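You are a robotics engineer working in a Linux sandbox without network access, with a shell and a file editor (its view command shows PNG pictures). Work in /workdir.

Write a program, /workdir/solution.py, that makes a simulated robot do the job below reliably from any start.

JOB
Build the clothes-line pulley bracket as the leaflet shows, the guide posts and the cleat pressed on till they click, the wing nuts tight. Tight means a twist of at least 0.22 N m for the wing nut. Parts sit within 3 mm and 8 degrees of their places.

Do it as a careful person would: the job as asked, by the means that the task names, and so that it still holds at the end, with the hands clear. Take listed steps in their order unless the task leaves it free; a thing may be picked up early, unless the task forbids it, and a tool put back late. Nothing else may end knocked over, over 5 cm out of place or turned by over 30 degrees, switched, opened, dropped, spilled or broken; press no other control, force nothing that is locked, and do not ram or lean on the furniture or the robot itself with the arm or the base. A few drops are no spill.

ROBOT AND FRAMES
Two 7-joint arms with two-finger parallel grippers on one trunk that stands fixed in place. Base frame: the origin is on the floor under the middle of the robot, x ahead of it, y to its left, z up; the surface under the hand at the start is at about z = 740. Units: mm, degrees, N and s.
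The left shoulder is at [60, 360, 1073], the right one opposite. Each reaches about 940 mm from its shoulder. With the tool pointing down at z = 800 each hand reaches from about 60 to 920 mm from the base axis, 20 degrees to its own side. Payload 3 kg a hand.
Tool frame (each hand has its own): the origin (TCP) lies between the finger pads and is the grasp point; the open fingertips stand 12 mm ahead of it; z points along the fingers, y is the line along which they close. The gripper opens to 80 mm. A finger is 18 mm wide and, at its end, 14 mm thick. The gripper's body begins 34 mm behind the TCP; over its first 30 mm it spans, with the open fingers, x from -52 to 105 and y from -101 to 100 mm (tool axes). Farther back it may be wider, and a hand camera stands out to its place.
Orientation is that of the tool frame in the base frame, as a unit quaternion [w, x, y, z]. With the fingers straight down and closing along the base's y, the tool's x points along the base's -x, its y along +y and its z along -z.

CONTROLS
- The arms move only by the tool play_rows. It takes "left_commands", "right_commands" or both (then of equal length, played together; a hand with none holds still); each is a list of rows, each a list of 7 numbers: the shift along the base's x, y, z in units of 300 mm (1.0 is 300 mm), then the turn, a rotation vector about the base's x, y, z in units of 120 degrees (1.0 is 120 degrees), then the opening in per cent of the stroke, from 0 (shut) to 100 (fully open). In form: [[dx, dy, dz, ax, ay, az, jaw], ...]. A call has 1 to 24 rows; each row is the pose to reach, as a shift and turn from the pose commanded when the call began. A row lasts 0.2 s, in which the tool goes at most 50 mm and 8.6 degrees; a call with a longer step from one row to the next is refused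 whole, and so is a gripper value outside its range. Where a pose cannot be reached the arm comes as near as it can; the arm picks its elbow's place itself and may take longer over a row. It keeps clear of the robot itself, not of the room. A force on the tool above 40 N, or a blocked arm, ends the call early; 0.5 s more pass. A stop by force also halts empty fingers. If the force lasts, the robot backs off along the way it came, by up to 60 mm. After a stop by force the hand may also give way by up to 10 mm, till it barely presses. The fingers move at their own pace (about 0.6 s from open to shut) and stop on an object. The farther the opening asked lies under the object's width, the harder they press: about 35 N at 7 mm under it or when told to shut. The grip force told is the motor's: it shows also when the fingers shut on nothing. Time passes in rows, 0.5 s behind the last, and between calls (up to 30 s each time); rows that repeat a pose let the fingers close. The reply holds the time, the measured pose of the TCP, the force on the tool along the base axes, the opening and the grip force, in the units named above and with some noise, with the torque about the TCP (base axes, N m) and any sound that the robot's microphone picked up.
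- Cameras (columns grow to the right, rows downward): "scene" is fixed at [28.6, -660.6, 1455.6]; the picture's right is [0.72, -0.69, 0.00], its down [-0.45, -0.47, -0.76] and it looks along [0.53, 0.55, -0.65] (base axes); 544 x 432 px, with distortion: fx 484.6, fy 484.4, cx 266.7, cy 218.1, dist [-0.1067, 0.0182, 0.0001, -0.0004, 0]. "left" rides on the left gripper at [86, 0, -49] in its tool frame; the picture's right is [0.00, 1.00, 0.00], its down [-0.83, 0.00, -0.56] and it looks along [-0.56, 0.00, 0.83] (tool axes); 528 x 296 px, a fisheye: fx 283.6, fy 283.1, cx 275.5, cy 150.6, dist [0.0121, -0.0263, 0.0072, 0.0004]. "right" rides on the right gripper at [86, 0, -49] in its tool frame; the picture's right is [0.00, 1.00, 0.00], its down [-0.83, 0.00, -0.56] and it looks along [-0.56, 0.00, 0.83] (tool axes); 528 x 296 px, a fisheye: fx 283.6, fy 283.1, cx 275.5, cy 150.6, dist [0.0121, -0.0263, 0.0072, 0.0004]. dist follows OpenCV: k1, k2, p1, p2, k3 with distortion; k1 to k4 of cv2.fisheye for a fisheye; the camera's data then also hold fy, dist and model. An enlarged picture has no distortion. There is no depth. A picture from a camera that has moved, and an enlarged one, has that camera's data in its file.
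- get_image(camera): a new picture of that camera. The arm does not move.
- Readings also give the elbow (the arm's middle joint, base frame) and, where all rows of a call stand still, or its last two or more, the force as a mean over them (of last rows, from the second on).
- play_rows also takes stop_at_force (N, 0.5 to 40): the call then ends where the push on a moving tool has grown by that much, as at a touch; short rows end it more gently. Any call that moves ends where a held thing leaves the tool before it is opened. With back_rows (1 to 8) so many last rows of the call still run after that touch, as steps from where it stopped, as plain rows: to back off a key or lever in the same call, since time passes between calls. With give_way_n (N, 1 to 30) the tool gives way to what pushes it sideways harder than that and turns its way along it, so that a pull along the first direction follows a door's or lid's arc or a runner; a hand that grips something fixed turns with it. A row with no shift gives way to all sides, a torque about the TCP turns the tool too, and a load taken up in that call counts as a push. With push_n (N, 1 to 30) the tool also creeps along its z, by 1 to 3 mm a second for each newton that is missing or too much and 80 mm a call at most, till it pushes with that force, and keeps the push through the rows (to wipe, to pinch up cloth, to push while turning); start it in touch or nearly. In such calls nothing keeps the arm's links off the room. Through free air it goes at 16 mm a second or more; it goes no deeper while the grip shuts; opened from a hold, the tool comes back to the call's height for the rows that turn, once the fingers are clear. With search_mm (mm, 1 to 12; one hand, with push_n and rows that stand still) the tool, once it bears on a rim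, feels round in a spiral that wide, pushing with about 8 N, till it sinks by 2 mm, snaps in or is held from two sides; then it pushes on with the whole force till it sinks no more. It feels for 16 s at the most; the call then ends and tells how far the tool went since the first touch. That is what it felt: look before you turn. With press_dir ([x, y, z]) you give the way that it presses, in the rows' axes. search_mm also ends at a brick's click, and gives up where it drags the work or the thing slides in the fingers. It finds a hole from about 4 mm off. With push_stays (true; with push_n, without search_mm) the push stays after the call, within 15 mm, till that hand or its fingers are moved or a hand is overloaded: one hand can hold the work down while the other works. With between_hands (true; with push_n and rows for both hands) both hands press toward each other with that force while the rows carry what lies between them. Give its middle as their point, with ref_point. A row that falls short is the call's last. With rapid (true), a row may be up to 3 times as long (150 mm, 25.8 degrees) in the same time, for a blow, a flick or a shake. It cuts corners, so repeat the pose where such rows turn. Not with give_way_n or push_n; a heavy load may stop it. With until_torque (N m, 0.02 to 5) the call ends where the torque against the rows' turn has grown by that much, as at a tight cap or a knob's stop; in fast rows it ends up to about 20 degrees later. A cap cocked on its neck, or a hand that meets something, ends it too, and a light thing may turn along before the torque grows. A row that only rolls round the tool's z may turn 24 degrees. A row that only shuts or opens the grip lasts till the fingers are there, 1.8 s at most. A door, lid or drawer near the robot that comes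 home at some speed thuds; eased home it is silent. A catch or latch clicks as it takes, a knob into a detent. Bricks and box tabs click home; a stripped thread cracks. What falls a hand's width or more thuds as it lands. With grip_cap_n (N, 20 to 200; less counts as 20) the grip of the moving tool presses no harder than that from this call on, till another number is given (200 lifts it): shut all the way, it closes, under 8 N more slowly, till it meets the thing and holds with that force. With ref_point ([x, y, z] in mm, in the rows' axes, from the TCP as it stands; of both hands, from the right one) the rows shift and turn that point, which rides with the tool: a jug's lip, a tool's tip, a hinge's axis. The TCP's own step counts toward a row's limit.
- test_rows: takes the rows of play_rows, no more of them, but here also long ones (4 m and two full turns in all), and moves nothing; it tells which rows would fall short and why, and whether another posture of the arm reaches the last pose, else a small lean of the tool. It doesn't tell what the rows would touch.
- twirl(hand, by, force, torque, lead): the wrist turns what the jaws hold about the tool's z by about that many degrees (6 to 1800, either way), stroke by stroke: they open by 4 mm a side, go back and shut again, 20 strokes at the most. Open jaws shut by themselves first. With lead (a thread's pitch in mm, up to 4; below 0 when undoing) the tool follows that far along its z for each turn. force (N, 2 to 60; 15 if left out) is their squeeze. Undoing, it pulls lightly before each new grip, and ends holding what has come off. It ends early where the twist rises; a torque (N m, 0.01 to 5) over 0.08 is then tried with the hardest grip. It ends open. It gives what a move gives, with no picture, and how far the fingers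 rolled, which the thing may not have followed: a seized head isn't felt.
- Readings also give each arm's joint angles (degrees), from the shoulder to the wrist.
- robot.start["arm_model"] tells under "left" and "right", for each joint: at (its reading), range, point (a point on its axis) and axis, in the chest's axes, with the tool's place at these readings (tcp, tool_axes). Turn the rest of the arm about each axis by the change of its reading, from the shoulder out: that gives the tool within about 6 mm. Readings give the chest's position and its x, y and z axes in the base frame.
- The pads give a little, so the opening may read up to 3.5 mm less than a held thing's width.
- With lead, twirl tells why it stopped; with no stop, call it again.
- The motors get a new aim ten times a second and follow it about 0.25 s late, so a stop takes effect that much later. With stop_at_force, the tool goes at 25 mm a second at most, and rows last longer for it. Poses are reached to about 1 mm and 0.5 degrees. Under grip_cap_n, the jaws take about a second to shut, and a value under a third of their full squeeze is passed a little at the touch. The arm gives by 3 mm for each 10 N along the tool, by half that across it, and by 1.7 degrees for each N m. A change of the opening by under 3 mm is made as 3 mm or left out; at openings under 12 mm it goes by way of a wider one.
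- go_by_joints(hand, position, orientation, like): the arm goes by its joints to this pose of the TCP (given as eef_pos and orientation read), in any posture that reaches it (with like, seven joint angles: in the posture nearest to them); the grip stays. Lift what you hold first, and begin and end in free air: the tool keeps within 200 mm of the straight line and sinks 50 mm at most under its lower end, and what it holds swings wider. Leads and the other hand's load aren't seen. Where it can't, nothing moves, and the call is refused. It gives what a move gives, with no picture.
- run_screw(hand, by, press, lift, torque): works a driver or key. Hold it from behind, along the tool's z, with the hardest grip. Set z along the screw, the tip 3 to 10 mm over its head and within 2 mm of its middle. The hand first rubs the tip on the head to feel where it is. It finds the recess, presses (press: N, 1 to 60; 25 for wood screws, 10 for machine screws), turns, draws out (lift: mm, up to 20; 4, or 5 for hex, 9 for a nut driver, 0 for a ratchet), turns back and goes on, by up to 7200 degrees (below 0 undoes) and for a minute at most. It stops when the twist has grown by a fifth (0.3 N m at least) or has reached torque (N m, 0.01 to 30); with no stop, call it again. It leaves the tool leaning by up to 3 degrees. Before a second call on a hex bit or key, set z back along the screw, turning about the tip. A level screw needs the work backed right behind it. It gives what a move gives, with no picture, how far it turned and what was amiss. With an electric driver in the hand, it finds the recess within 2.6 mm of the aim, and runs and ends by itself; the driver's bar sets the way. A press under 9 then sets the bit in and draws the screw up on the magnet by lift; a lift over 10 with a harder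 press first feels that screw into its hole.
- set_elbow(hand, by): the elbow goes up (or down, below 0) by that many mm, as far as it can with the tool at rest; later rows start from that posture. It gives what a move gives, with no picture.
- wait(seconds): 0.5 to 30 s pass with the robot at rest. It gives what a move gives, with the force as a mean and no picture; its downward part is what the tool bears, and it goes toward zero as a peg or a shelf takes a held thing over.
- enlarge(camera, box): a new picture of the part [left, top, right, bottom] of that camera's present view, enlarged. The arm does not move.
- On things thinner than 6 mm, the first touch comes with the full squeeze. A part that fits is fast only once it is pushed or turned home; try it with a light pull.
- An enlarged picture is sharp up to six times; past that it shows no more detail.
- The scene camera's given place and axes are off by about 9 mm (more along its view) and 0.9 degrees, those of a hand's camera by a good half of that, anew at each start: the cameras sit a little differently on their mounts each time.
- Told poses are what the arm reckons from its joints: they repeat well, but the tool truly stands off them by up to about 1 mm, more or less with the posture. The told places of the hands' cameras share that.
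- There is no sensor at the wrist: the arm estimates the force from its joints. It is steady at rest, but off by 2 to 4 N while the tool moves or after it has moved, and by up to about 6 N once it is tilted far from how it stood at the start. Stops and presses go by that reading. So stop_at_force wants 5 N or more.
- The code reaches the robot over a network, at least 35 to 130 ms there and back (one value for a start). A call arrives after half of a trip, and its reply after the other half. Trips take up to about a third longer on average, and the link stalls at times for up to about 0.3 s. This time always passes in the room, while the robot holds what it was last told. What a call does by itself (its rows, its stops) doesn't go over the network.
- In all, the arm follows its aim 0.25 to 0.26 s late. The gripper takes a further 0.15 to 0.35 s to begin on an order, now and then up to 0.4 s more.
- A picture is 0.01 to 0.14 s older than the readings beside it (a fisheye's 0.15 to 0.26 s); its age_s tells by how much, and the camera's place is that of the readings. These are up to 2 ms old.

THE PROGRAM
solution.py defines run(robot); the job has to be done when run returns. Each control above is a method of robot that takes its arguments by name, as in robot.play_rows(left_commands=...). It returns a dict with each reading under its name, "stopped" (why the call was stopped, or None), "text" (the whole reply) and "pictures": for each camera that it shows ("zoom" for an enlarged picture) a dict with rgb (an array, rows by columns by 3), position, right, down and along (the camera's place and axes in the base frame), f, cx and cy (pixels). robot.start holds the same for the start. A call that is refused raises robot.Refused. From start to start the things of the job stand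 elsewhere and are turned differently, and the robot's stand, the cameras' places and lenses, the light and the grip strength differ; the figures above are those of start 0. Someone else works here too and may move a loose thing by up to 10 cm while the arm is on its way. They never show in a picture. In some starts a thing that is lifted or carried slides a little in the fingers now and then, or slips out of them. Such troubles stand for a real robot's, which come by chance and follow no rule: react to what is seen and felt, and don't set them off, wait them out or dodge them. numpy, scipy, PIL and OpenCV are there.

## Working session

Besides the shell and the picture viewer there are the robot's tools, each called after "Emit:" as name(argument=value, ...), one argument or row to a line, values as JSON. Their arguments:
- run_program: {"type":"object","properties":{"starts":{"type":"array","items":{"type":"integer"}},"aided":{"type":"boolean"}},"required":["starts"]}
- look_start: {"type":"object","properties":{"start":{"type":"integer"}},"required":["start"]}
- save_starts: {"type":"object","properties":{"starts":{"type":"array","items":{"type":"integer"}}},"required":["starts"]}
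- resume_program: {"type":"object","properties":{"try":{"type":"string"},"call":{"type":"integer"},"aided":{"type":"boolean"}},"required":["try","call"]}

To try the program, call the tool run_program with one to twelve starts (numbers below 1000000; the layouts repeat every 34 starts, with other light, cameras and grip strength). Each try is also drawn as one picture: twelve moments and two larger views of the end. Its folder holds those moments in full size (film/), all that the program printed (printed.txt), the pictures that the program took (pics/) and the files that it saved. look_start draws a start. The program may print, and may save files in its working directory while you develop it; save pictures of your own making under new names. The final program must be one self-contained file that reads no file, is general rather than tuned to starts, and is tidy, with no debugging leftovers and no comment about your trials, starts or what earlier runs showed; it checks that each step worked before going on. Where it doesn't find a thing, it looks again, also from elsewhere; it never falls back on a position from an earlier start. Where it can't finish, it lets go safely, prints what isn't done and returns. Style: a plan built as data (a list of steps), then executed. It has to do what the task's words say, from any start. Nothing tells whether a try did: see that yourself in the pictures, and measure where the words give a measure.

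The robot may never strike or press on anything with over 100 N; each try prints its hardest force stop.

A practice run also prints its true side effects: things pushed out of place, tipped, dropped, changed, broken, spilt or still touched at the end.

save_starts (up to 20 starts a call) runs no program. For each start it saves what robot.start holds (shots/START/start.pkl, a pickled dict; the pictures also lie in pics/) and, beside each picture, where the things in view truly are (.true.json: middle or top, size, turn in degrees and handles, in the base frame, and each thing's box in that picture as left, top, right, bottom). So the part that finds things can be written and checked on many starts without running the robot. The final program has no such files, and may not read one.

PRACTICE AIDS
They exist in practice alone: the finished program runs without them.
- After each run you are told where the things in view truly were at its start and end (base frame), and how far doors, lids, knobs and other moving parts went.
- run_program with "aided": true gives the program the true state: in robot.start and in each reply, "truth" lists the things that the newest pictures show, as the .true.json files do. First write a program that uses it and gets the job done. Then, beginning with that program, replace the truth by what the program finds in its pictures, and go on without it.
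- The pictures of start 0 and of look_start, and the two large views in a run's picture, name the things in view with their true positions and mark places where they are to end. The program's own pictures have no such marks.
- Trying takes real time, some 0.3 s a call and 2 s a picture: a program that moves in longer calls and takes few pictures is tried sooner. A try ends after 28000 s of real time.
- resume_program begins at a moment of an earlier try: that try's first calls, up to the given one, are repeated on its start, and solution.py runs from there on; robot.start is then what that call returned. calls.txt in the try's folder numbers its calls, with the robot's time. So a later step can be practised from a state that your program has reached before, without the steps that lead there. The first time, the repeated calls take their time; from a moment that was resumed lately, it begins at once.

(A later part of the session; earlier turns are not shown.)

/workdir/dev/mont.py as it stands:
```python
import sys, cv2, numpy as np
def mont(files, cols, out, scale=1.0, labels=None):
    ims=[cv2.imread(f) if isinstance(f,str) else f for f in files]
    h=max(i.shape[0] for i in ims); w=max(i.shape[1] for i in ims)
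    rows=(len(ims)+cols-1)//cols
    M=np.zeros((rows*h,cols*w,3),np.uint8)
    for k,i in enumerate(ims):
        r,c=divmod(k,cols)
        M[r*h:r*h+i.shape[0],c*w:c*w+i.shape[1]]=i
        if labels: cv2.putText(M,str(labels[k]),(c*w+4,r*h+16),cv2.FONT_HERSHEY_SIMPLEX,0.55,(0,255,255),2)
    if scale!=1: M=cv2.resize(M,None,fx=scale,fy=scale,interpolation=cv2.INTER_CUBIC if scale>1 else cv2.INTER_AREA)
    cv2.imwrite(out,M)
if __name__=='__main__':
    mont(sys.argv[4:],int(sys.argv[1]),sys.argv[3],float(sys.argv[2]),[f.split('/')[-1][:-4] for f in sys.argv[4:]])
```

Emit:
run_program(
  starts=[260,261,262,263,264,267,268,269,270,271,5017,73006],
)

```text
start 260: the program ran to its end; ended at 1993 s after 1400 calls; force stops 1, the hardest at 44 N; side effects: none; picture: runs/040_start260/film.png
truly, at the start (base frame, mm): pulley bracket arm middle [594.0, 119.0, 771.0], turned -89.0 degrees; keeper bar middle [699.0, 78.0, 758.0], turned -93.0 degrees; flanged bush middle [766.0, 47.0, 751.0], turned 142.0 degrees; line pulley middle [741.0, 530.0, 748.0], turned -65.0 degrees; flanged bush middle [435.0, -191.0, 751.0], turned 54.0 degrees; line pulley middle [486.0, 326.0, 748.0], turned -58.0 degrees; flanged bush middle [488.0, 58.0, 751.0], turned -23.0 degrees; line pulley middle [715.0, 338.0, 748.0], turned -135.0 degrees; flanged bush middle [673.0, -182.0, 751.0], turned -1.0 degrees; line pulley middle [710.0, 439.0, 748.0], turned -132.0 degrees; wing nut middle [781.0, -208.0, 748.0], turned -69.0 degrees; wing nut middle [452.0, -118.0, 748.0], turned 91.0 degrees; wing nut middle [697.0, -113.0, 748.0], turned -55.0 degrees; wing nut middle [633.0, -277.0, 748.0], turned 141.0 degrees; guide post middle [929.0, 415.0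, 747.0], turned -41.0 degrees; guide post middle [542.0, 483.0, 747.0], turned -15.0 degrees
truly, at the end (base frame, mm): pulley bracket arm middle [595.0, 121.0, 771.0], turned -88.0 degrees; keeper bar middle [595.0, 119.0, 786.0], turned -88.0 degrees; flanged bush middle [593.0, 159.0, 771.0], turned 124.0 degrees; line pulley middle [599.0, 0.0, 771.0], turned -146.0 degrees; flanged bush middle [599.0, 0.0, 771.0], turned 69.0 degrees; line pulley middle [591.0, 240.0, 771.0], turned -48.0 degrees; flanged bush middle [591.0, 240.0, 771.0], turned -25.0 degrees; line pulley middle [594.0, 159.0, 771.0], turned 166.0 degrees; flanged bush middle [597.0, 80.0, 771.0], turned 31.0 degrees; line pulley middle [597.0, 80.0, 771.0], turned 153.0 degrees; wing nut middle [596.0, 80.0, 800.0], turned 53.0 degrees; wing nut middle [594.0, 160.0, 800.0], turned -104.0 degrees; wing nut middle [591.0, 240.0, 800.0], turned -87.0 degrees; wing nut middle [599.0, 0.0, 800.0], turned 30.0 degrees; guide post middle [592.0, 200.0, 771.0], turned -117.0 degrees; guide post middle [598.0, 40.0, 771.0], turned -164.0 degrees
The pulley bracket is built.

start 261: the program ran to its end; ended at 2092 s after 1504 calls; force stops 0; side effects: none; picture: runs/040_start261/film.png
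truly, at the start (base frame, mm): pulley bracket arm middle [603.0, 119.0, 771.0], turned -90.0 degrees; keeper bar middle [700.0, 100.0, 758.0], turned -90.0 degrees; flanged bush middle [475.0, 138.0, 751.0], turned -3.0 degrees; line pulley middle [804.0, 537.0, 748.0], turned -5.0 degrees; flanged bush middle [572.0, -123.0, 751.0], turned -74.0 degrees; line pulley middle [467.0, 441.0, 748.0], turned -28.0 degrees; flanged bush middle [768.0, 71.0, 751.0], turned -119.0 degrees; line pulley middle [773.0, 441.0, 748.0], turned 146.0 degrees; flanged bush middle [416.0, -116.0, 751.0], turned 79.0 degrees; line pulley middle [779.0, 188.0, 748.0], turned 75.0 degrees; wing nut middle [638.0, -181.0, 748.0], turned -41.0 degrees; wing nut middle [766.0, -178.0, 748.0], turned 39.0 degrees; wing nut middle [806.0, -318.0, 748.0], turned 34.0 degrees; wing nut middle [766.0, -55.0, 748.0], turned -19.0 degrees; guide post middle [760.0, 243.0, 747.0], turned -85.0 degrees; guide post middle [766.0, 121.0, 747.0], turned -47.0 degrees
truly, at the end (base frame, mm): pulley bracket arm middle [601.0, 118.0, 771.0], turned -89.0 degrees; keeper bar middle [601.0, 118.0, 786.0], turned -89.0 degrees; flanged bush middle [599.0, 237.0, 771.0], turned -17.0 degrees; line pulley middle [603.0, -3.0, 771.0], turned -96.0 degrees; flanged bush middle [602.0, 77.0, 771.0], turned -61.0 degrees; line pulley middle [601.0, 158.0, 771.0], turned -71.0 degrees; flanged bush middle [601.0, 158.0, 771.0], turned -96.0 degrees; line pulley middle [602.0, 77.0, 771.0], turned 71.0 degrees; flanged bush middle [603.0, -3.0, 771.0], turned 79.0 degrees; line pulley middle [600.0, 237.0, 771.0], turned 15.0 degrees; wing nut middle [600.0, 237.0, 800.0], turned 93.0 degrees; wing nut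 middle [601.0, 157.0, 800.0], turned 58.0 degrees; wing nut middle [602.0, 77.0, 800.0], turned 36.0 degrees; wing nut middle [603.0, -3.0, 800.0], turned 44.0 degrees; guide post middle [603.0, 37.0, 771.0], turned 168.0 degrees; guide post middle [600.0, 197.0, 771.0], turned 90.0 degrees
post at -80 mm: the fingers did not get the post
nut at -120 mm: the nut slipped out
The pulley bracket is built.

start 262: the program ran to its end; ended at 2010 s after 1461 calls; force stops 0; side effects: none; picture: runs/040_start262/film.png
truly, at the start (base frame, mm): pulley bracket arm middle [506.0, 150.0, 771.0], turned 75.0 degrees; keeper bar middle [650.0, 91.0, 758.0], turned -91.0 degrees; flanged bush middle [726.0, 54.0, 751.0], turned 51.0 degrees; line pulley middle [424.0, 452.0, 748.0], turned -173.0 degrees; flanged bush middle [618.0, -135.0, 751.0], turned -139.0 degrees; line pulley middle [682.0, 286.0, 748.0], turned 5.0 degrees; flanged bush middle [569.0, -232.0, 751.0], turned 151.0 degrees; line pulley middle [717.0, 448.0, 748.0], turned -59.0 degrees; flanged bush middle [702.0, -145.0, 751.0], turned -144.0 degrees; line pulley middle [577.0, 480.0, 748.0], turned -134.0 degrees; wing nut middle [653.0, -219.0, 748.0], turned -166.0 degrees; wing nut middle [800.0, -224.0, 748.0], turned 69.0 degrees; wing nut middle [624.0, -91.0, 748.0], turned -172.0 degrees; wing nut middle [819.0, -291.0, 748.0], turned -14.0 degrees; guide post middle [694.0, 220.0, 747.0], turned 57.0 degrees; guide post middle [516.0, 389.0, 747.0], turned 60.0 degrees
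truly, at the end (base frame, mm): pulley bracket arm middle [507.0, 151.0, 771.0], turned 75.0 degrees; keeper bar middle [507.0, 152.0, 786.0], turned -105.0 degrees; flanged bush middle [497.0, 113.0, 771.0], turned 4.0 degrees; line pulley middle [497.0, 113.0, 771.0], turned 82.0 degrees; flanged bush middle [475.0, 36.0, 771.0], turned -139.0 degrees; line pulley middle [476.0, 36.0, 771.0], turned -85.0 degrees; flanged bush middle [538.0, 268.0, 771.0], turned -179.0 degrees; line pulley middle [538.0, 267.0, 771.0], turned -149.0 degrees; flanged bush middle [518.0, 191.0, 771.0], turned -113.0 degrees; line pulley middle [517.0, 190.0, 771.0], turned 121.0 degrees; wing nut middle [496.0, 114.0, 800.0], turned 56.0 degrees; wing nut middle [517.0, 191.0, 800.0], turned 65.0 degrees; wing nut middle [476.0, 36.0, 800.0], turned 52.0 degrees; wing nut middle [538.0, 268.0, 800.0], turned 73.0 degrees; guide post middle [486.0, 75.0, 771.0], turned -47.0 degrees; guide post middle [528.0, 229.0, 771.0], turned -76.0 degrees
post at 0 mm: the fingers did not get the post
The pulley bracket is built.

start 263: the program ran to its end; ended at 2221 s after 1616 calls; force stops 1, the hardest at 40 N; side effects: none; picture: runs/040_start263/film.png
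truly, at the start (base frame, mm): pulley bracket arm middle [551.0, 22.0, 771.0], turned -92.0 degrees; keeper bar middle [670.0, -9.0, 758.0], turned -78.0 degrees; flanged bush middle [725.0, -249.0, 751.0], turned 34.0 degrees; line pulley middle [804.0, 345.0, 748.0], turned 150.0 degrees; flanged bush middle [446.0, -204.0, 751.0], turned 165.0 degrees; line pulley middle [658.0, 308.0, 748.0], turned -106.0 degrees; flanged bush middle [602.0, -282.0, 751.0], turned 125.0 degrees; line pulley middle [590.0, 413.0, 748.0], turned -178.0 degrees; flanged bush middle [825.0, -257.0, 751.0], turned -97.0 degrees; line pulley middle [835.0, 472.0, 748.0], turned 0.0 degrees; wing nut middle [674.0, -331.0, 748.0], turned 47.0 degrees; wing nut middle [868.0, -290.0, 748.0], turned 73.0 degrees; wing nut middle [557.0, -213.0, 748.0], turned 180.0 degrees; wing nut middle [753.0, 64.0, 748.0], turned 136.0 degrees; guide post middle [424.0, 167.0, 747.0], turned 141.0 degrees; guide post middle [870.0, 332.0, 747.0], turned 92.0 degrees
truly, at the end (base frame, mm): pulley bracket arm middle [551.0, 23.0, 771.0], turned -92.0 degrees; keeper bar middle [551.0, 22.0, 786.0], turned -92.0 degrees; flanged bush middle [552.0, 62.0, 771.0], turned 74.0 degrees; line pulley middle [550.0, -18.0, 771.0], turned 75.0 degrees; flanged bush middle [555.0, 142.0, 771.0], turned 161.0 degrees; line pulley middle [555.0, 142.0, 771.0], turned 179.0 degrees; flanged bush middle [550.0, -18.0, 771.0], turned -99.0 degrees; line pulley middle [552.0, 62.0, 771.0], turned 108.0 degrees; flanged bush middle [547.0, -98.0, 771.0], turned -56.0 degrees; line pulley middle [547.0, -98.0, 771.0], turned -90.0 degrees; wing nut middle [552.0, 62.0, 800.0], turned 74.0 degrees; wing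 nut middle [550.0, -18.0, 800.0], turned -132.0 degrees; wing nut middle [547.0, -98.0, 800.0], turned -139.0 degrees; wing nut middle [555.0, 142.0, 800.0], turned -99.0 degrees; guide post middle [551.0, 22.0, 771.0], turned 164.0 degrees; guide post middle [553.0, 102.0, 771.0], turned -175.0 degrees
bush at -40 mm: the bush slipped out
bush at 120 mm: the bush slipped out
bush at 120 mm: the bush is not on its seat
nut at -40 mm: the nut slipped out
nut at -40 mm: the fingers did not get the nut
The pulley bracket is built.

start 264: the program ran to its end; ended at 1969 s after 1443 calls; force stops 1, the hardest at 47 N; side effects: none; picture: runs/040_start264/film.png
truly, at the start (base frame, mm): pulley bracket arm middle [526.0, 116.0, 771.0], turned -85.0 degrees; keeper bar middle [639.0, 106.0, 758.0], turned -93.0 degrees; flanged bush middle [416.0, -59.0, 751.0], turned 161.0 degrees; line pulley middle [727.0, 130.0, 748.0], turned -126.0 degrees; flanged bush middle [693.0, -240.0, 751.0], turned -68.0 degrees; line pulley middle [605.0, 442.0, 748.0], turned -34.0 degrees; flanged bush middle [493.0, -191.0, 751.0], turned -10.0 degrees; line pulley middle [720.0, 289.0, 748.0], turned 161.0 degrees; flanged bush middle [753.0, -230.0, 751.0], turned -44.0 degrees; line pulley middle [779.0, 378.0, 748.0], turned 153.0 degrees; wing nut middle [562.0, -268.0, 748.0], turned -115.0 degrees; wing nut middle [555.0, -193.0, 748.0], turned 126.0 degrees; wing nut middle [718.0, -142.0, 748.0], turned 89.0 degrees; wing nut middle [817.0, -230.0, 748.0], turned -127.0 degrees; guide post middle [497.0, 380.0, 747.0], turned 80.0 degrees; guide post middle [455.0, 376.0, 747.0], turned -132.0 degrees
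truly, at the end (base frame, mm): pulley bracket arm middle [526.0, 117.0, 771.0], turned -85.0 degrees; keeper bar middle [526.0, 117.0, 786.0], turned -85.0 degrees; flanged bush middle [517.0, 236.0, 771.0], turned 163.0 degrees; line pulley middle [523.0, 156.0, 771.0], turned 178.0 degrees; flanged bush middle [523.0, 156.0, 771.0], turned -25.0 degrees; line pulley middle [530.0, 77.0, 771.0], turned -109.0 degrees; flanged bush middle [536.0, -3.0, 771.0], turned 26.0 degrees; line pulley middle [517.0, 236.0, 771.0], turned 85.0 degrees; flanged bush middle [530.0, 77.0, 771.0], turned 1.0 degrees; line pulley middle [536.0, -3.0, 771.0], turned 78.0 degrees; wing nut middle [530.0, 76.0, 800.0], turned 21.0 degrees; wing nut middle [523.0, 156.0, 800.0], turned 57.0 degrees; wing nut middle [517.0, 236.0, 800.0], turned 26.0 degrees; wing nut middle [536.0, -3.0, 800.0], turned 53.0 degrees; guide post middle [533.0, 37.0, 771.0], turned 46.0 degrees; guide post middle [527.0, 116.0, 771.0], turned -164.0 degrees
post at 0 mm: the fingers did not get the post
The pulley bracket is built.

start 267: the program ran to its end; ended at 1989 s after 1395 calls; force stops 0; side effects: none; picture: runs/040_start267/film.png
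truly, at the start (base frame, mm): pulley bracket arm middle [481.0, 24.0, 771.0], turned -106.0 degrees; keeper bar middle [627.0, -12.0, 758.0], turned -88.0 degrees; flanged bush middle [607.0, -264.0, 751.0], turned -125.0 degrees; line pulley middle [759.0, 410.0, 748.0], turned 97.0 degrees; flanged bush middle [658.0, -293.0, 751.0], turned 100.0 degrees; line pulley middle [486.0, 393.0, 748.0], turned 65.0 degrees; flanged bush middle [722.0, -223.0, 751.0], turned 164.0 degrees; line pulley middle [570.0, 337.0, 748.0], turned -154.0 degrees; flanged bush middle [702.0, -122.0, 751.0], turned 82.0 degrees; line pulley middle [699.0, 149.0, 748.0], turned -121.0 degrees; wing nut middle [507.0, -335.0, 748.0], turned 22.0 degrees; wing nut middle [722.0, -363.0, 748.0], turned -115.0 degrees; wing nut middle [859.0, -367.0, 748.0], turned -170.0 degrees; wing nut middle [434.0, -259.0, 748.0], turned 71.0 degrees; guide post middle [648.0, 242.0, 747.0], turned 83.0 degrees; guide post middle [690.0, -37.0, 747.0], turned 109.0 degrees
truly, at the end (base frame, mm): pulley bracket arm middle [484.0, 25.0, 771.0], turned -107.0 degrees; keeper bar middle [484.0, 25.0, 786.0], turned -107.0 degrees; flanged bush middle [495.0, 63.0, 771.0], turned -95.0 degrees; line pulley middle [449.0, -90.0, 771.0], turned 7.0 degrees; flanged bush middle [448.0, -90.0, 771.0], turned 115.0 degrees; line pulley middle [472.0, -14.0, 771.0], turned -26.0 degrees; flanged bush middle [472.0, -14.0, 771.0], turned -173.0 degrees; line pulley middle [495.0, 62.0, 771.0], turned 115.0 degrees; flanged bush middle [518.0, 139.0, 771.0], turned 122.0 degrees; line pulley middle [519.0, 139.0, 771.0], turned 164.0 degrees; wing nut middle [495.0, 63.0, 800.0], turned 59.0 degrees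; wing nut middle [472.0, -14.0, 800.0], turned 54.0 degrees; wing nut middle [448.0, -90.0, 800.0], turned 48.0 degrees; wing nut middle [519.0, 139.0, 800.0], turned 64.0 degrees; guide post middle [507.0, 101.0, 771.0], turned 164.0 degrees; guide post middle [483.0, 25.0, 771.0], turned -105.0 degrees
The pulley bracket is built.

start 268: the program ran to its end; ended at 2219 s after 1591 calls; force stops 0; side effects: none; picture: runs/040_start268/film.png
truly, at the start (base frame, mm): pulley bracket arm middle [551.0, 149.0, 771.0], turned -88.0 degrees; keeper bar middle [650.0, 150.0, 758.0], turned -90.0 degrees; flanged bush middle [410.0, -33.0, 751.0], turned 34.0 degrees; line pulley middle [667.0, 365.0, 748.0], turned -145.0 degrees; flanged bush middle [708.0, -92.0, 751.0], turned -25.0 degrees; line pulley middle [454.0, 473.0, 748.0], turned -148.0 degrees; flanged bush middle [812.0, -130.0, 751.0], turned -21.0 degrees; line pulley middle [579.0, 444.0, 748.0], turned -28.0 degrees; flanged bush middle [765.0, -230.0, 751.0], turned -18.0 degrees; line pulley middle [531.0, 579.0, 748.0], turned -108.0 degrees; wing nut middle [447.0, 138.0, 748.0], turned -22.0 degrees; wing nut middle [713.0, 223.0, 748.0], turned 139.0 degrees; wing nut middle [666.0, -143.0, 748.0], turned -7.0 degrees; wing nut middle [455.0, -254.0, 748.0], turned 145.0 degrees; guide post middle [736.0, 420.0, 747.0], turned 96.0 degrees; guide post middle [724.0, 297.0, 747.0], turned -75.0 degrees
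truly, at the end (base frame, mm): pulley bracket arm middle [548.0, 156.0, 771.0], turned -88.0 degrees; keeper bar middle [548.0, 154.0, 786.0], turned -88.0 degrees; flanged bush middle [544.0, 274.0, 771.0], turned 11.0 degrees; line pulley middle [544.0, 275.0, 771.0], turned 154.0 degrees; flanged bush middle [547.0, 195.0, 771.0], turned 5.0 degrees; line pulley middle [550.0, 115.0, 771.0], turned 121.0 degrees; flanged bush middle [553.0, 34.0, 771.0], turned 25.0 degrees; line pulley middle [547.0, 195.0, 771.0], turned 167.0 degrees; flanged bush middle [550.0, 114.0, 771.0], turned 26.0 degrees; line pulley middle [553.0, 35.0, 771.0], turned 151.0 degrees; wing nut middle [544.0, 275.0, 800.0], turned 73.0 degrees; wing nut middle [547.0, 195.0, 800.0], turned -89.0 degrees; wing nut middle [550.0, 115.0, 800.0], turned 62.0 degrees; wing nut middle [552.0, 35.0, 800.0], turned -107.0 degrees; guide post middle [551.0, 75.0, 771.0], turned -60.0 degrees; guide post middle [548.0, 155.0, 771.0], turned 161.0 degrees
bush at -120 mm: the bush slipped out
pulley at -40 mm: the fingers did not get the pulley
pulley at 120 mm: no pulley was found
bar at 0 mm: the bar slipped out
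The pulley bracket is built.

start 269: the program ran to its end; ended at 2085 s after 1474 calls; force stops 0; side effects: none; picture: runs/040_start269/film.png
truly, at the start (base frame, mm): pulley bracket arm middle [545.0, 1.0, 771.0], turned -90.0 degrees; keeper bar middle [654.0, -18.0, 758.0], turned -93.0 degrees; flanged bush middle [745.0, -48.0, 751.0], turned -27.0 degrees; line pulley middle [615.0, 324.0, 748.0], turned 19.0 degrees; flanged bush middle [421.0, -254.0, 751.0], turned -85.0 degrees; line pulley middle [501.0, 402.0, 748.0], turned -167.0 degrees; flanged bush middle [470.0, -246.0, 751.0], turned 137.0 degrees; line pulley middle [353.0, 234.0, 748.0], turned -172.0 degrees; flanged bush middle [876.0, -295.0, 751.0], turned -26.0 degrees; line pulley middle [722.0, 397.0, 748.0], turned 21.0 degrees; wing nut middle [867.0, -361.0, 748.0], turned 21.0 degrees; wing nut middle [556.0, -278.0, 748.0], turned 173.0 degrees; wing nut middle [627.0, -242.0, 748.0], turned -70.0 degrees; wing nut middle [440.0, -55.0, 748.0], turned 96.0 degrees; guide post middle [358.0, 165.0, 747.0], turned -144.0 degrees; guide post middle [489.0, 269.0, 747.0], turned 145.0 degrees
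truly, at the end (base frame, mm): pulley bracket arm middle [544.0, 4.0, 771.0], turned -90.0 degrees; keeper bar middle [543.0, 3.0, 786.0], turned -90.0 degrees; flanged bush middle [543.0, 123.0, 771.0], turned -14.0 degrees; line pulley middle [543.0, 124.0, 771.0], turned -57.0 degrees; flanged bush middle [543.0, 43.0, 771.0], turned -103.0 degrees; line pulley middle [543.0, -37.0, 771.0], turned 118.0 degrees; flanged bush middle [543.0, -117.0, 771.0], turned 153.0 degrees; line pulley middle [544.0, 44.0, 771.0], turned -157.0 degrees; line pulley middle [543.0, -117.0, 771.0], turned -69.0 degrees; wing nut middle [543.0, -117.0, 800.0], turned 42.0 degrees; wing nut middle [543.0, -37.0, 800.0], turned 42.0 degrees; wing nut middle [544.0, 43.0, 800.0], turned 51.0 degrees; wing nut middle [544.0, 123.0, 800.0], turned 43.0 degrees; guide post middle [543.0, -77.0, 771.0], turned 164.0 degrees; guide post middle [544.0, 83.0, 771.0], turned -103.0 degrees; guide post middle [543.0, 3.0, 771.0], turned -127.0 degrees
post at 0 mm: the fingers did not get the post
The pulley bracket is built.

start 270: the program ran to its end; ended at 2022 s after 1469 calls; force stops 0; side effects: none; picture: runs/040_start270/film.png
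truly, at the start (base frame, mm): pulley bracket arm middle [516.0, -73.0, 771.0], turned -103.0 degrees; keeper bar middle [650.0, -50.0, 758.0], turned -90.0 degrees; flanged bush middle [709.0, -160.0, 751.0], turned -3.0 degrees; line pulley middle [867.0, 222.0, 748.0], turned -10.0 degrees; flanged bush middle [882.0, -325.0, 751.0], turned 98.0 degrees; line pulley middle [416.0, 245.0, 748.0], turned -129.0 degrees; flanged bush middle [600.0, -368.0, 751.0], turned 60.0 degrees; line pulley middle [826.0, 337.0, 748.0], turned 140.0 degrees; flanged bush middle [729.0, -114.0, 751.0], turned 166.0 degrees; line pulley middle [649.0, 384.0, 748.0], turned -97.0 degrees; wing nut middle [659.0, -334.0, 748.0], turned -123.0 degrees; wing nut middle [644.0, -417.0, 748.0], turned 162.0 degrees; wing nut middle [686.0, -264.0, 748.0], turned -97.0 degrees; wing nut middle [491.0, -318.0, 748.0], turned 147.0 degrees; guide post middle [511.0, 238.0, 747.0], turned -128.0 degrees; guide post middle [506.0, 296.0, 747.0], turned -126.0 degrees
truly, at the end (base frame, mm): pulley bracket arm middle [515.0, -71.0, 771.0], turned -103.0 degrees; keeper bar middle [514.0, -72.0, 786.0], turned -103.0 degrees; flanged bush middle [523.0, -33.0, 771.0], turned 10.0 degrees; line pulley middle [523.0, -33.0, 771.0], turned -44.0 degrees; line pulley middle [541.0, 45.0, 771.0], turned -130.0 degrees; flanged bush middle [506.0, -111.0, 771.0], turned 107.0 degrees; line pulley middle [488.0, -190.0, 771.0], turned 50.0 degrees; flanged bush middle [541.0, 45.0, 771.0], turned -166.0 degrees; line pulley middle [506.0, -112.0, 771.0], turned 167.0 degrees; wing nut middle [506.0, -111.0, 800.0], turned 43.0 degrees; wing nut middle [488.0, -189.0, 800.0], turned 33.0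 degrees; wing nut middle [541.0, 45.0, 800.0], turned -126.0 degrees; wing nut middle [523.0, -33.0, 800.0], turned -108.0 degrees; guide post middle [515.0, -72.0, 771.0], turned -150.0 degrees; guide post middle [497.0, -150.0, 771.0], turned -165.0 degrees; guide post middle [532.0, 6.0, 771.0], turned -46.0 degrees
pulley at 40 mm: the pulley slipped out
pulley at 40 mm: the pulley is not on its seat
The pulley bracket is built.

start 271: the program ran to its end; ended at 2178 s after 1549 calls; force stops 2, the hardest at 47 N; side effects: none; picture: runs/040_start271/film.png
truly, at the start (base frame, mm): pulley bracket arm middle [545.0, 101.0, 771.0], turned -90.0 degrees; keeper bar middle [654.0, 123.0, 758.0], turned -89.0 degrees; flanged bush middle [656.0, -211.0, 751.0], turned 152.0 degrees; line pulley middle [718.0, 278.0, 748.0], turned 91.0 degrees; flanged bush middle [544.0, -221.0, 751.0], turned 154.0 degrees; line pulley middle [365.0, 273.0, 748.0], turned 114.0 degrees; flanged bush middle [432.0, -68.0, 751.0], turned 35.0 degrees; line pulley middle [602.0, 502.0, 748.0], turned 107.0 degrees; flanged bush middle [377.0, -85.0, 751.0], turned 79.0 degrees; line pulley middle [629.0, 416.0, 748.0], turned 143.0 degrees; wing nut middle [741.0, -169.0, 748.0], turned -174.0 degrees; wing nut middle [851.0, -189.0, 748.0], turned 124.0 degrees; wing nut middle [771.0, -225.0, 748.0], turned -49.0 degrees; wing nut middle [471.0, -216.0, 748.0], turned 75.0 degrees; guide post middle [721.0, 118.0, 747.0], turned 67.0 degrees; guide post middle [704.0, 436.0, 747.0], turned -140.0 degrees
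truly, at the end (base frame, mm): pulley bracket arm middle [545.0, 102.0, 771.0], turned -90.0 degrees; keeper bar middle [545.0, 100.0, 786.0], turned -90.0 degrees; flanged bush middle [545.0, 61.0, 771.0], turned -176.0 degrees; line pulley middle [546.0, 220.0, 771.0], turned 29.0 degrees; flanged bush middle [545.0, -19.0, 771.0], turned -176.0 degrees; line pulley middle [545.0, 141.0, 771.0], turned 128.0 degrees; flanged bush middle [546.0, 221.0, 771.0], turned 33.0 degrees; line pulley middle [546.0, -19.0, 771.0], turned 17.0 degrees; flanged bush middle [546.0, 141.0, 771.0], turned 94.0 degrees; line pulley middle [546.0, 61.0, 771.0], turned 68.0 degrees; wing nut middle [545.0, -19.0, 800.0], turned -131.0 degrees; wing nut middle [545.0, 61.0, 800.0], turned 60.0 degrees; wing nut middle [546.0, 141.0, 800.0], turned 64.0 degrees; wing nut middle [546.0, 221.0, 800.0], turned 64.0 degrees; guide post middle [545.0, 101.0, 771.0], turned 29.0 degrees; guide post middle [545.0, 21.0, 771.0], turned -135.0 degrees
bush at 40 mm: the fingers did not get the bush
nut at -120 mm: the nut slipped out
nut at -120 mm: the nut is not on its seat
The pulley bracket is built.

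start 5017: the program ran to its end; ended at 1956 s after 1405 calls; force stops 0; side effects: none; picture: runs/040_start5017/film.png
truly, at the start (base frame, mm): pulley bracket arm middle [549.0, -39.0, 771.0], turned -92.0 degrees; keeper bar middle [652.0, -90.0, 758.0], turned -85.0 degrees; flanged bush middle [454.0, -117.0, 751.0], turned 180.0 degrees; line pulley middle [445.0, 290.0, 748.0], turned 10.0 degrees; flanged bush middle [388.0, -293.0, 751.0], turned 100.0 degrees; line pulley middle [626.0, 253.0, 748.0], turned -61.0 degrees; flanged bush middle [751.0, -134.0, 751.0], turned -91.0 degrees; line pulley middle [745.0, 329.0, 748.0], turned 101.0 degrees; flanged bush middle [763.0, -366.0, 751.0], turned 98.0 degrees; line pulley middle [795.0, 243.0, 748.0], turned -80.0 degrees; wing nut middle [710.0, -301.0, 748.0], turned 92.0 degrees; wing nut middle [522.0, -366.0, 748.0], turned -87.0 degrees; wing nut middle [716.0, 43.0, 748.0], turned -6.0 degrees; wing nut middle [716.0, -205.0, 748.0], turned -86.0 degrees; guide post middle [667.0, 176.0, 747.0], turned 77.0 degrees; guide post middle [749.0, 171.0, 747.0], turned -136.0 degrees
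truly, at the end (base frame, mm): pulley bracket arm middle [549.0, -38.0, 771.0], turned -92.0 degrees; keeper bar middle [549.0, -39.0, 786.0], turned -93.0 degrees; flanged bush middle [554.0, 80.0, 771.0], turned -170.0 degrees; line pulley middle [551.0, 0.0, 771.0], turned 3.0 degrees; flanged bush middle [548.0, -79.0, 771.0], turned 100.0 degrees; line pulley middle [554.0, 80.0, 771.0], turned -152.0 degrees; flanged bush middle [551.0, 1.0, 771.0], turned -42.0 degrees; line pulley middle [544.0, -159.0, 771.0], turned 21.0 degrees; flanged bush middle [545.0, -159.0, 771.0], turned 143.0 degrees; line pulley middle [547.0, -79.0, 771.0], turned -140.0 degrees; wing nut middle [551.0, 1.0, 800.0], turned 60.0 degrees; wing nut middle [548.0, -79.0, 800.0], turned 55.0 degrees; wing nut middle [545.0, -159.0, 800.0], turned 39.0 degrees; wing nut middle [554.0, 81.0, 800.0], turned 59.0 degrees; guide post middle [549.0, -39.0, 771.0], turned -30.0 degrees; guide post middle [546.0, -119.0, 771.0], turned 164.0 degrees
post at 0 mm: the fingers did not get the post
The pulley bracket is built.

start 73006: the program ran to its end; ended at 2067 s after 1482 calls; force stops 0; side effects: none; picture: runs/040_start73006/film.png
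truly, at the start (base frame, mm): pulley bracket arm middle [554.0, 120.0, 771.0], turned -89.0 degrees; keeper bar middle [652.0, 100.0, 758.0], turned -92.0 degrees; flanged bush middle [739.0, 99.0, 751.0], turned 61.0 degrees; line pulley middle [401.0, 434.0, 748.0], turned -85.0 degrees; flanged bush middle [854.0, -246.0, 751.0], turned -21.0 degrees; line pulley middle [659.0, 381.0, 748.0], turned 0.0 degrees; flanged bush middle [434.0, 94.0, 751.0], turned -178.0 degrees; line pulley middle [785.0, 531.0, 748.0], turned -161.0 degrees; flanged bush middle [607.0, -209.0, 751.0], turned 24.0 degrees; line pulley middle [754.0, 356.0, 748.0], turned -162.0 degrees; wing nut middle [724.0, 20.0, 748.0], turned -136.0 degrees; wing nut middle [736.0, -204.0, 748.0], turned -95.0 degrees; wing nut middle [706.0, -132.0, 748.0], turned 11.0 degrees; wing nut middle [641.0, -112.0, 748.0], turned -103.0 degrees; guide post middle [490.0, 409.0, 747.0], turned -94.0 degrees; guide post middle [748.0, 454.0, 747.0], turned -156.0 degrees
truly, at the end (base frame, mm): pulley bracket arm middle [551.0, 119.0, 771.0], turned -88.0 degrees; keeper bar middle [551.0, 118.0, 786.0], turned -88.0 degrees; flanged bush middle [549.0, 158.0, 771.0], turned 17.0 degrees; line pulley middle [553.0, 78.0, 771.0], turned -82.0 degrees; flanged bush middle [556.0, -2.0, 771.0], turned 25.0 degrees; line pulley middle [546.0, 238.0, 771.0], turned -74.0 degrees; flanged bush middle [546.0, 238.0, 771.0], turned 170.0 degrees; line pulley middle [556.0, -2.0, 771.0], turned 112.0 degrees; flanged bush middle [553.0, 78.0, 771.0], turned 55.0 degrees; line pulley middle [549.0, 158.0, 771.0], turned 125.0 degrees; wing nut middle [546.0, 238.0, 800.0], turned -84.0 degrees; wing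 nut middle [556.0, -2.0, 800.0], turned 29.0 degrees; wing nut middle [553.0, 78.0, 800.0], turned 55.0 degrees; wing nut middle [550.0, 158.0, 800.0], turned -98.0 degrees; guide post middle [551.0, 118.0, 771.0], turned -89.0 degrees; guide post middle [554.0, 38.0, 771.0], turned -74.0 degrees
pulley at 40 mm: the fingers did not get the pulley
The pulley bracket is built.
```

```bash
cd /workdir; cmp solution.py dev/final_candidate.py && echo same; ls runs | tail -15; cat dev/ends.py; ls runs/040_start260 runs/040_start260/pics | tail -30
```

```text
same
039_start254
039_start255
039_start259
040_start260
040_start261
040_start262
040_start263
040_start264
040_start267
040_start268
040_start269
040_start270
040_start271
040_start5017
040_start73006
from lib import *
run=int(sys.argv[1]); ims=[]; lab=[]
for d in sorted(glob.glob(f'/workdir/runs/{run:03d}_start*')):
    fs=sorted(glob.glob(d+'/pics/*_zoom.png'),key=lambda f:int(os.path.basename(f).split('_')[0]))
    if fs: ims.append(g(cv2.imread(fs[-2]))); lab.append(d.split('start')[-1])
mont(ims,4,'/workdir/a.png',.6,lab)
829_zoom.json
829_zoom.png
835_zoom.json
835_zoom.png
836_zoom.json
836_zoom.png
868_zoom.json
868_zoom.png
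869_zoom.json
869_zoom.png
901_zoom.json
901_zoom.png
902_zoom.json
902_zoom.png
931_zoom.json
931_zoom.png
932_zoom.json
932_zoom.png
959_zoom.json
959_zoom.png
960_zoom.json
960_zoom.png
987_zoom.json
987_zoom.png
988_zoom.json
988_zoom.png
993_zoom.json
993_zoom.png
996_zoom.json
996_zoom.png
```

```bash
cd /workdir/dev; python3 ends.py 40; ls /workdir/runs/040_start260 /workdir/runs/040_start260/film; for d in /workdir/runs/040_start*; do echo $d; tail -n 2 $d/printed.txt; done
```

```text
/workdir/runs/040_start260:
calls.txt
film
film.png
pics
printed.txt
solution.py

/workdir/runs/040_start260/film:
00_0s.png
01_70s.png
02_130s.png
03_201s.png
04_320s.png
05_491s.png
06_670s.png
07_872s.png
08_1073s.png
09_1321s.png
10_1627s.png
11_1993s.png
/workdir/runs/040_start260
The pulley bracket is built.
/workdir/runs/040_start261
nut at -120 mm: the nut slipped out
The pulley bracket is built.
/workdir/runs/040_start262
post at 0 mm: the fingers did not get the post
The pulley bracket is built.
/workdir/runs/040_start263
nut at -40 mm: the fingers did not get the nut
The pulley bracket is built.
/workdir/runs/040_start264
post at 0 mm: the fingers did not get the post
The pulley bracket is built.
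/workdir/runs/040_start267
The pulley bracket is built.
/workdir/runs/040_start268
bar at 0 mm: the bar slipped out
The pulley bracket is built.
/workdir/runs/040_start269
post at 0 mm: the fingers did not get the post
The pulley bracket is built.
/workdir/runs/040_start270
pulley at 40 mm: the pulley is not on its seat
The pulley bracket is built.
/workdir/runs/040_start271
nut at -120 mm: the nut is not on its seat
The pulley bracket is built.
/workdir/runs/040_start5017
post at 0 mm: the fingers did not get the post
The pulley bracket is built.
/workdir/runs/040_start73006
pulley at 40 mm: the fingers did not get the pulley
The pulley bracket is built.
```

View /workdir/a.png

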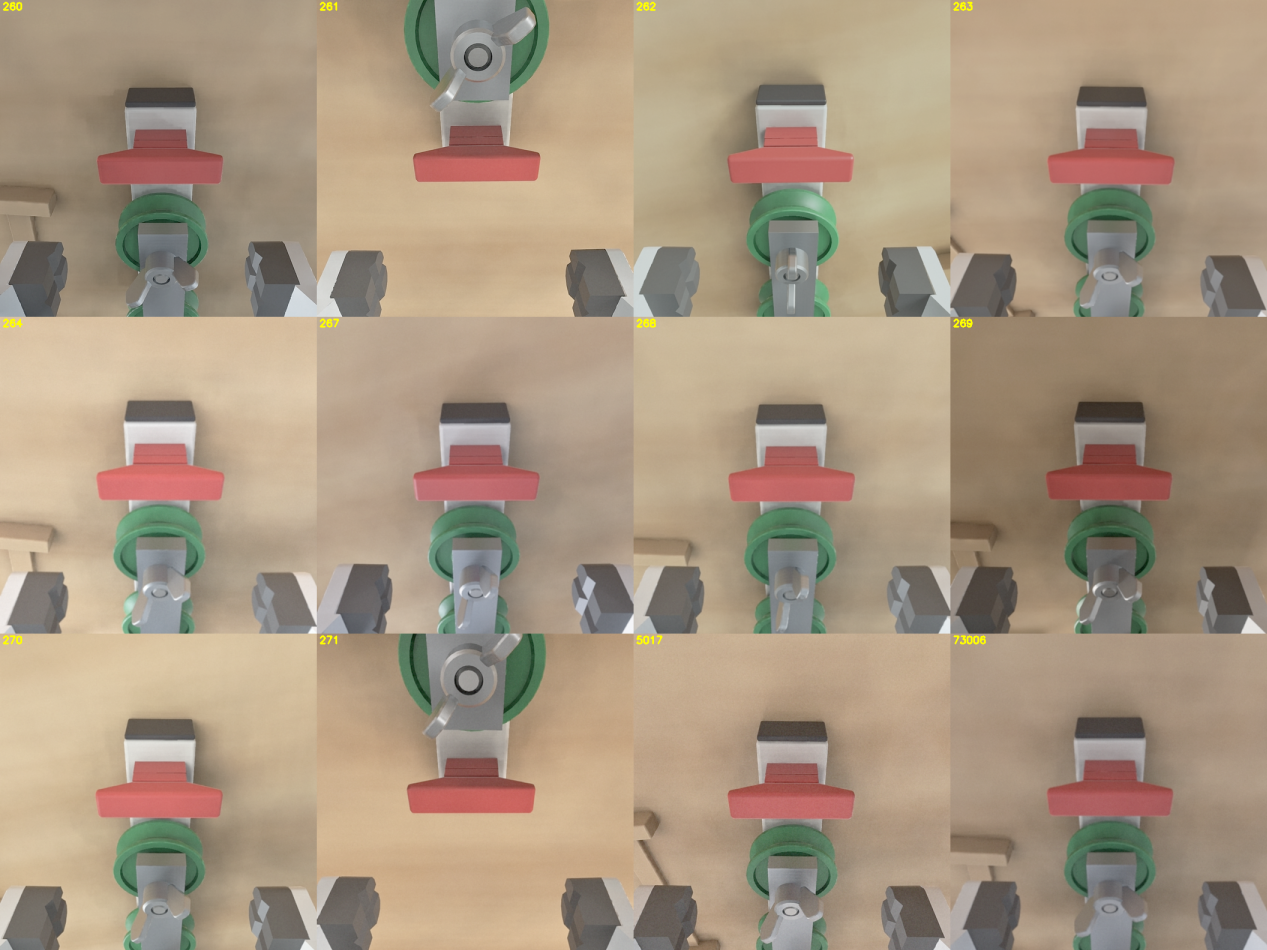

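```bash
cd /workdir; for d in runs/040_start*; do echo "== $d"; cat $d/printed.txt; cmp $d/solution.py solution.py; done; python3 -c "
import cv2
im=cv2.imread('runs/040_start260/film.png'); print(im.shape)"; head -5 runs/040_start260/calls.txt; grep -c -i click runs/040_start*/calls.txt
```

```text
== runs/040_start260
The pulley bracket is built.
== runs/040_start261
post at -80 mm: the fingers did not get the post
nut at -120 mm: the nut slipped out
The pulley bracket is built.
== runs/040_start262
post at 0 mm: the fingers did not get the post
The pulley bracket is built.
== runs/040_start263
bush at -40 mm: the bush slipped out
bush at 120 mm: the bush slipped out
bush at 120 mm: the bush is not on its seat
nut at -40 mm: the nut slipped out
nut at -40 mm: the fingers did not get the nut
The pulley bracket is built.
== runs/040_start264
post at 0 mm: the fingers did not get the post
The pulley bracket is built.
== runs/040_start267
The pulley bracket is built.
== runs/040_start268
bush at -120 mm: the bush slipped out
pulley at -40 mm: the fingers did not get the pulley
pulley at 120 mm: no pulley was found
bar at 0 mm: the bar slipped out
The pulley bracket is built.
== runs/040_start269
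post at 0 mm: the fingers did not get the post
The pulley bracket is built.
== runs/040_start270
pulley at 40 mm: the pulley slipped out
pulley at 40 mm: the pulley is not on its seat
The pulley bracket is built.
== runs/040_start271
bush at 40 mm: the fingers did not get the bush
nut at -120 mm: the nut slipped out
nut at -120 mm: the nut is not on its seat
The pulley bracket is built.
== runs/040_start5017
post at 0 mm: the fingers did not get the post
The pulley bracket is built.
== runs/040_start73006
pulley at 40 mm: the fingers did not get the pulley
The pulley bracket is built.
(1000, 1280, 3)
1 2.2 s go_by_joints
2 4.2 s go_by_joints
3 5.8 s play_rows
4 6.9 s wait
5 7.0 s enlarge
runs/040_start260/calls.txt:0
runs/040_start261/calls.txt:0
runs/040_start262/calls.txt:0
runs/040_start263/calls.txt:0
runs/040_start264/calls.txt:0
runs/040_start267/calls.txt:0
runs/040_start268/calls.txt:0
runs/040_start269/calls.txt:0
runs/040_start270/calls.txt:0
runs/040_start271/calls.txt:0
runs/040_start5017/calls.txt:0
runs/040_start73006/calls.txt:0
```

View /workdir/runs/040_start271/film.png

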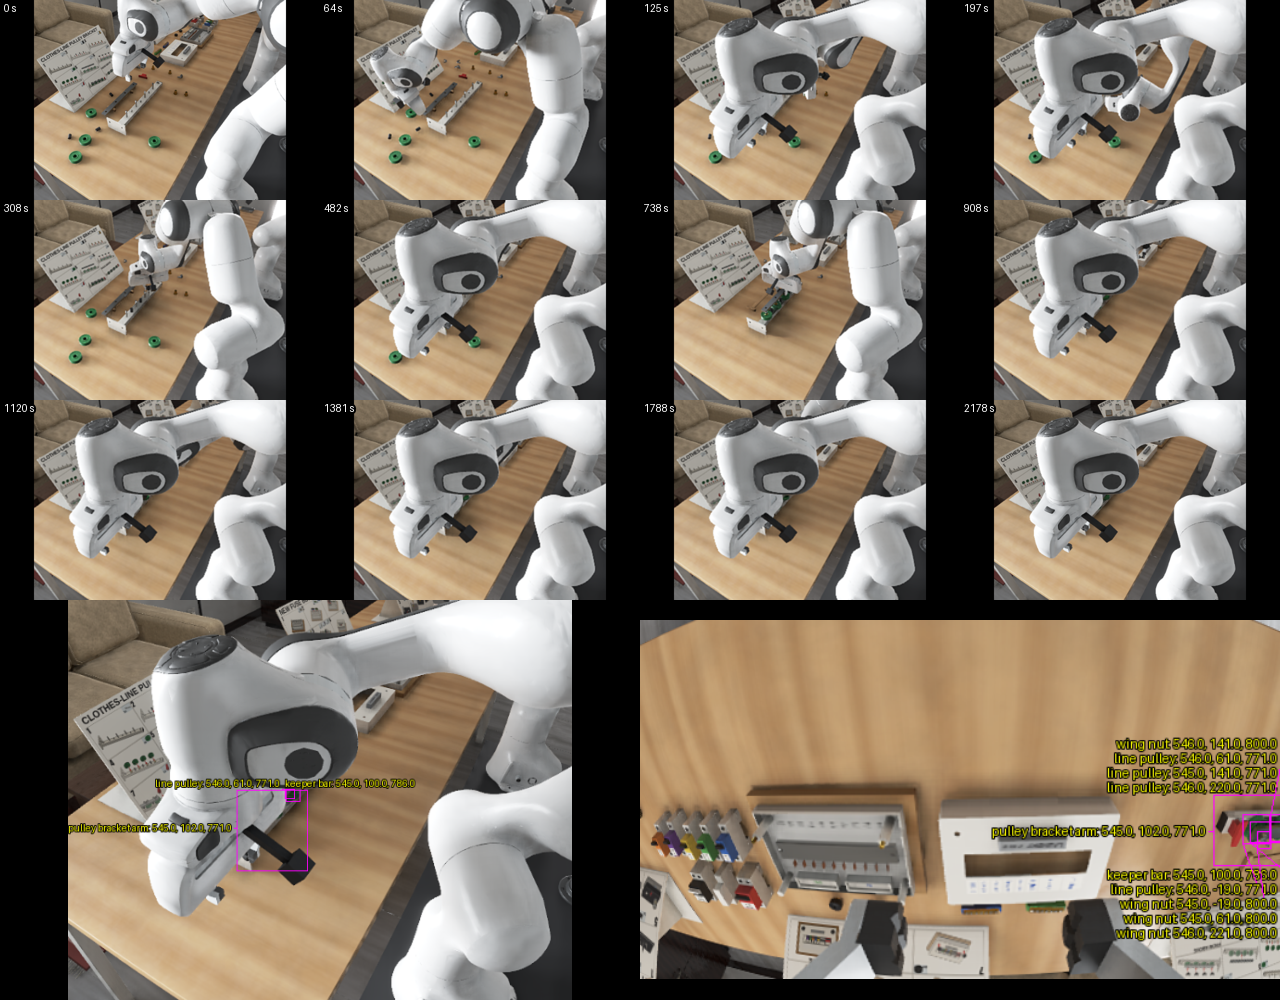

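```bash
cd /workdir; grep -n -i "click" solution.py | head -20; sed -n '/^def plan/,/^def run/p' solution.py | head -80; cd dev; cat lib.py | head -60; cat ../runs/040_start260/pics/996_zoom.json; ls ../runs/040_start260/pics | grep png | sort -n | head -90 | tr '\n' ' '
```

```text
5:by click or twist, before the next one begins.
1812:        """Presses straight on the part's top with shut fingers, harder and harder till it clicks."""
1822:            if self.clicked() or arm.glide(ease @ arm.aim, step=1.5 if force < 40 else 15, rest=2):
1827:    def clicked(self):
1828:        return any("snap" in sound or "click" in sound for sound in self.heard)
1833:            if not self.clicked():
1836:        if height > (1.5 if self.clicked() else 0.6):
1837:            raise Trouble(f"the {step.name} has not clicked home")
import glob,json,sys,time,pickle,os
exec(''.join(open(f).read() for f in sorted(glob.glob('/workdir/src/*.py'))))
from mont import mont
np.set_printoptions(suppress=True,linewidth=200,precision=2)
def rundir(run):
    if isinstance(run,tuple): return f'/workdir/runs/{run[0]:03d}_start{run[1]}'
    return glob.glob(f'/workdir/runs/{run:03d}_*')[0]
def pic(run,n):
    f=glob.glob(rundir(run)+f'/pics/{n:03d}_zoom.png')[0]
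    d=json.load(open(f[:-4]+'.json')); d['rgb']=cv2.imread(f)[:,:,::-1].copy(); return d
def zooms(run): return sorted(int(os.path.basename(f).split('_')[0]) for f in glob.glob(rundir(run)+'/pics/*_zoom.png'))
def draw(view,shape,pose,im=None,others=(),txt=None):
    im=view.rgb[:,:,::-1].copy() if im is None else im
    pts,px,n,w=view.edges(shape,pose,others)
    for p,ww in zip(px,w): cv2.circle(im,tuple(np.round(p*8).astype(int)),8,(255,0,255) if ww>.5 else (255,255,0),-1,cv2.LINE_AA,3)
    if txt: cv2.putText(im,txt,(4,im.shape[0]-8),0,0.7,(0,255,255),2)
    return im
CAM=shift(86,0,-49); CAM[:3,:3]=Rotation.from_matrix(np.array([[0,1,0],[-.83,0,-.56],[-.56,0,.83]]).T).as_matrix()
def VW(r,n,mount=np.zeros(6),opening=80):
    p=pic(r,n); return View(p,np.array(mount,float),[(fingers_shape(opening),camera_pose(p)@inverse(CAM))])
def g(im): return (255*(im/255.)**0.6).astype(np.uint8)
import re
def zmap(r):
    calls=[int(m[1]) for m in re.finditer(r'#(\d+) zoom',open(rundir(r)+'/log.txt').read())]
    return dict(zip(calls,zooms(r)))
{"position": [684.2, -244.0, 916.3], "right": [-0.3553, 0.9347, 0.0013], "down": [0.6234, 0.236, 0.7454], "along": [0.6965, 0.2657, -0.6666], "f": 1267.9, "cx": 278.1, "cy": 642.7, "age_s": 0.196}000_left.png 000_right.png 000_scene.png 006_zoom.png 009_zoom.png 013_zoom.png 016_zoom.png 017_zoom.png 022_zoom.png 023_zoom.png 029_zoom.png 033_zoom.png 036_zoom.png 040_zoom.png 041_zoom.png 045_zoom.png 046_zoom.png 051_zoom.png 052_zoom.png 056_zoom.png 057_zoom.png 074_zoom.png 075_zoom.png 079_zoom.png 080_zoom.png 096_zoom.png 097_zoom.png 102_zoom.png 103_zoom.png 113_zoom.png 116_zoom.png 119_zoom.png 123_zoom.png 128_zoom.png 129_zoom.png 143_zoom.png 144_zoom.png 150_zoom.png 154_zoom.png 155_zoom.png 158_zoom.png 159_zoom.png 174_zoom.png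 175_zoom.png 178_zoom.png 179_zoom.png 188_zoom.png 191_zoom.png 195_zoom.png 198_zoom.png 205_zoom.png 206_zoom.png 218_zoom.png 219_zoom.png 223_zoom.png 224_zoom.png 228_zoom.png 229_zoom.png 243_zoom.png 244_zoom.png 247_zoom.png 248_zoom.png 257_zoom.png 260_zoom.png 263_zoom.png 266_zoom.png 272_zoom.png 273_zoom.png 282_zoom.png 283_zoom.png 287_zoom.png 291_zoom.png 299_zoom.png 302_zoom.png 305_zoom.png 309_zoom.png 314_zoom.png 315_zoom.png 319_zoom.png 322_zoom.png 331_zoom.png 334_zoom.png 337_zoom.png 340_zoom.png 346_zoom.png 347_zoom.png 352_zoom.png 355_zoom.png 364_zoom.png 367_zoom.png 
```

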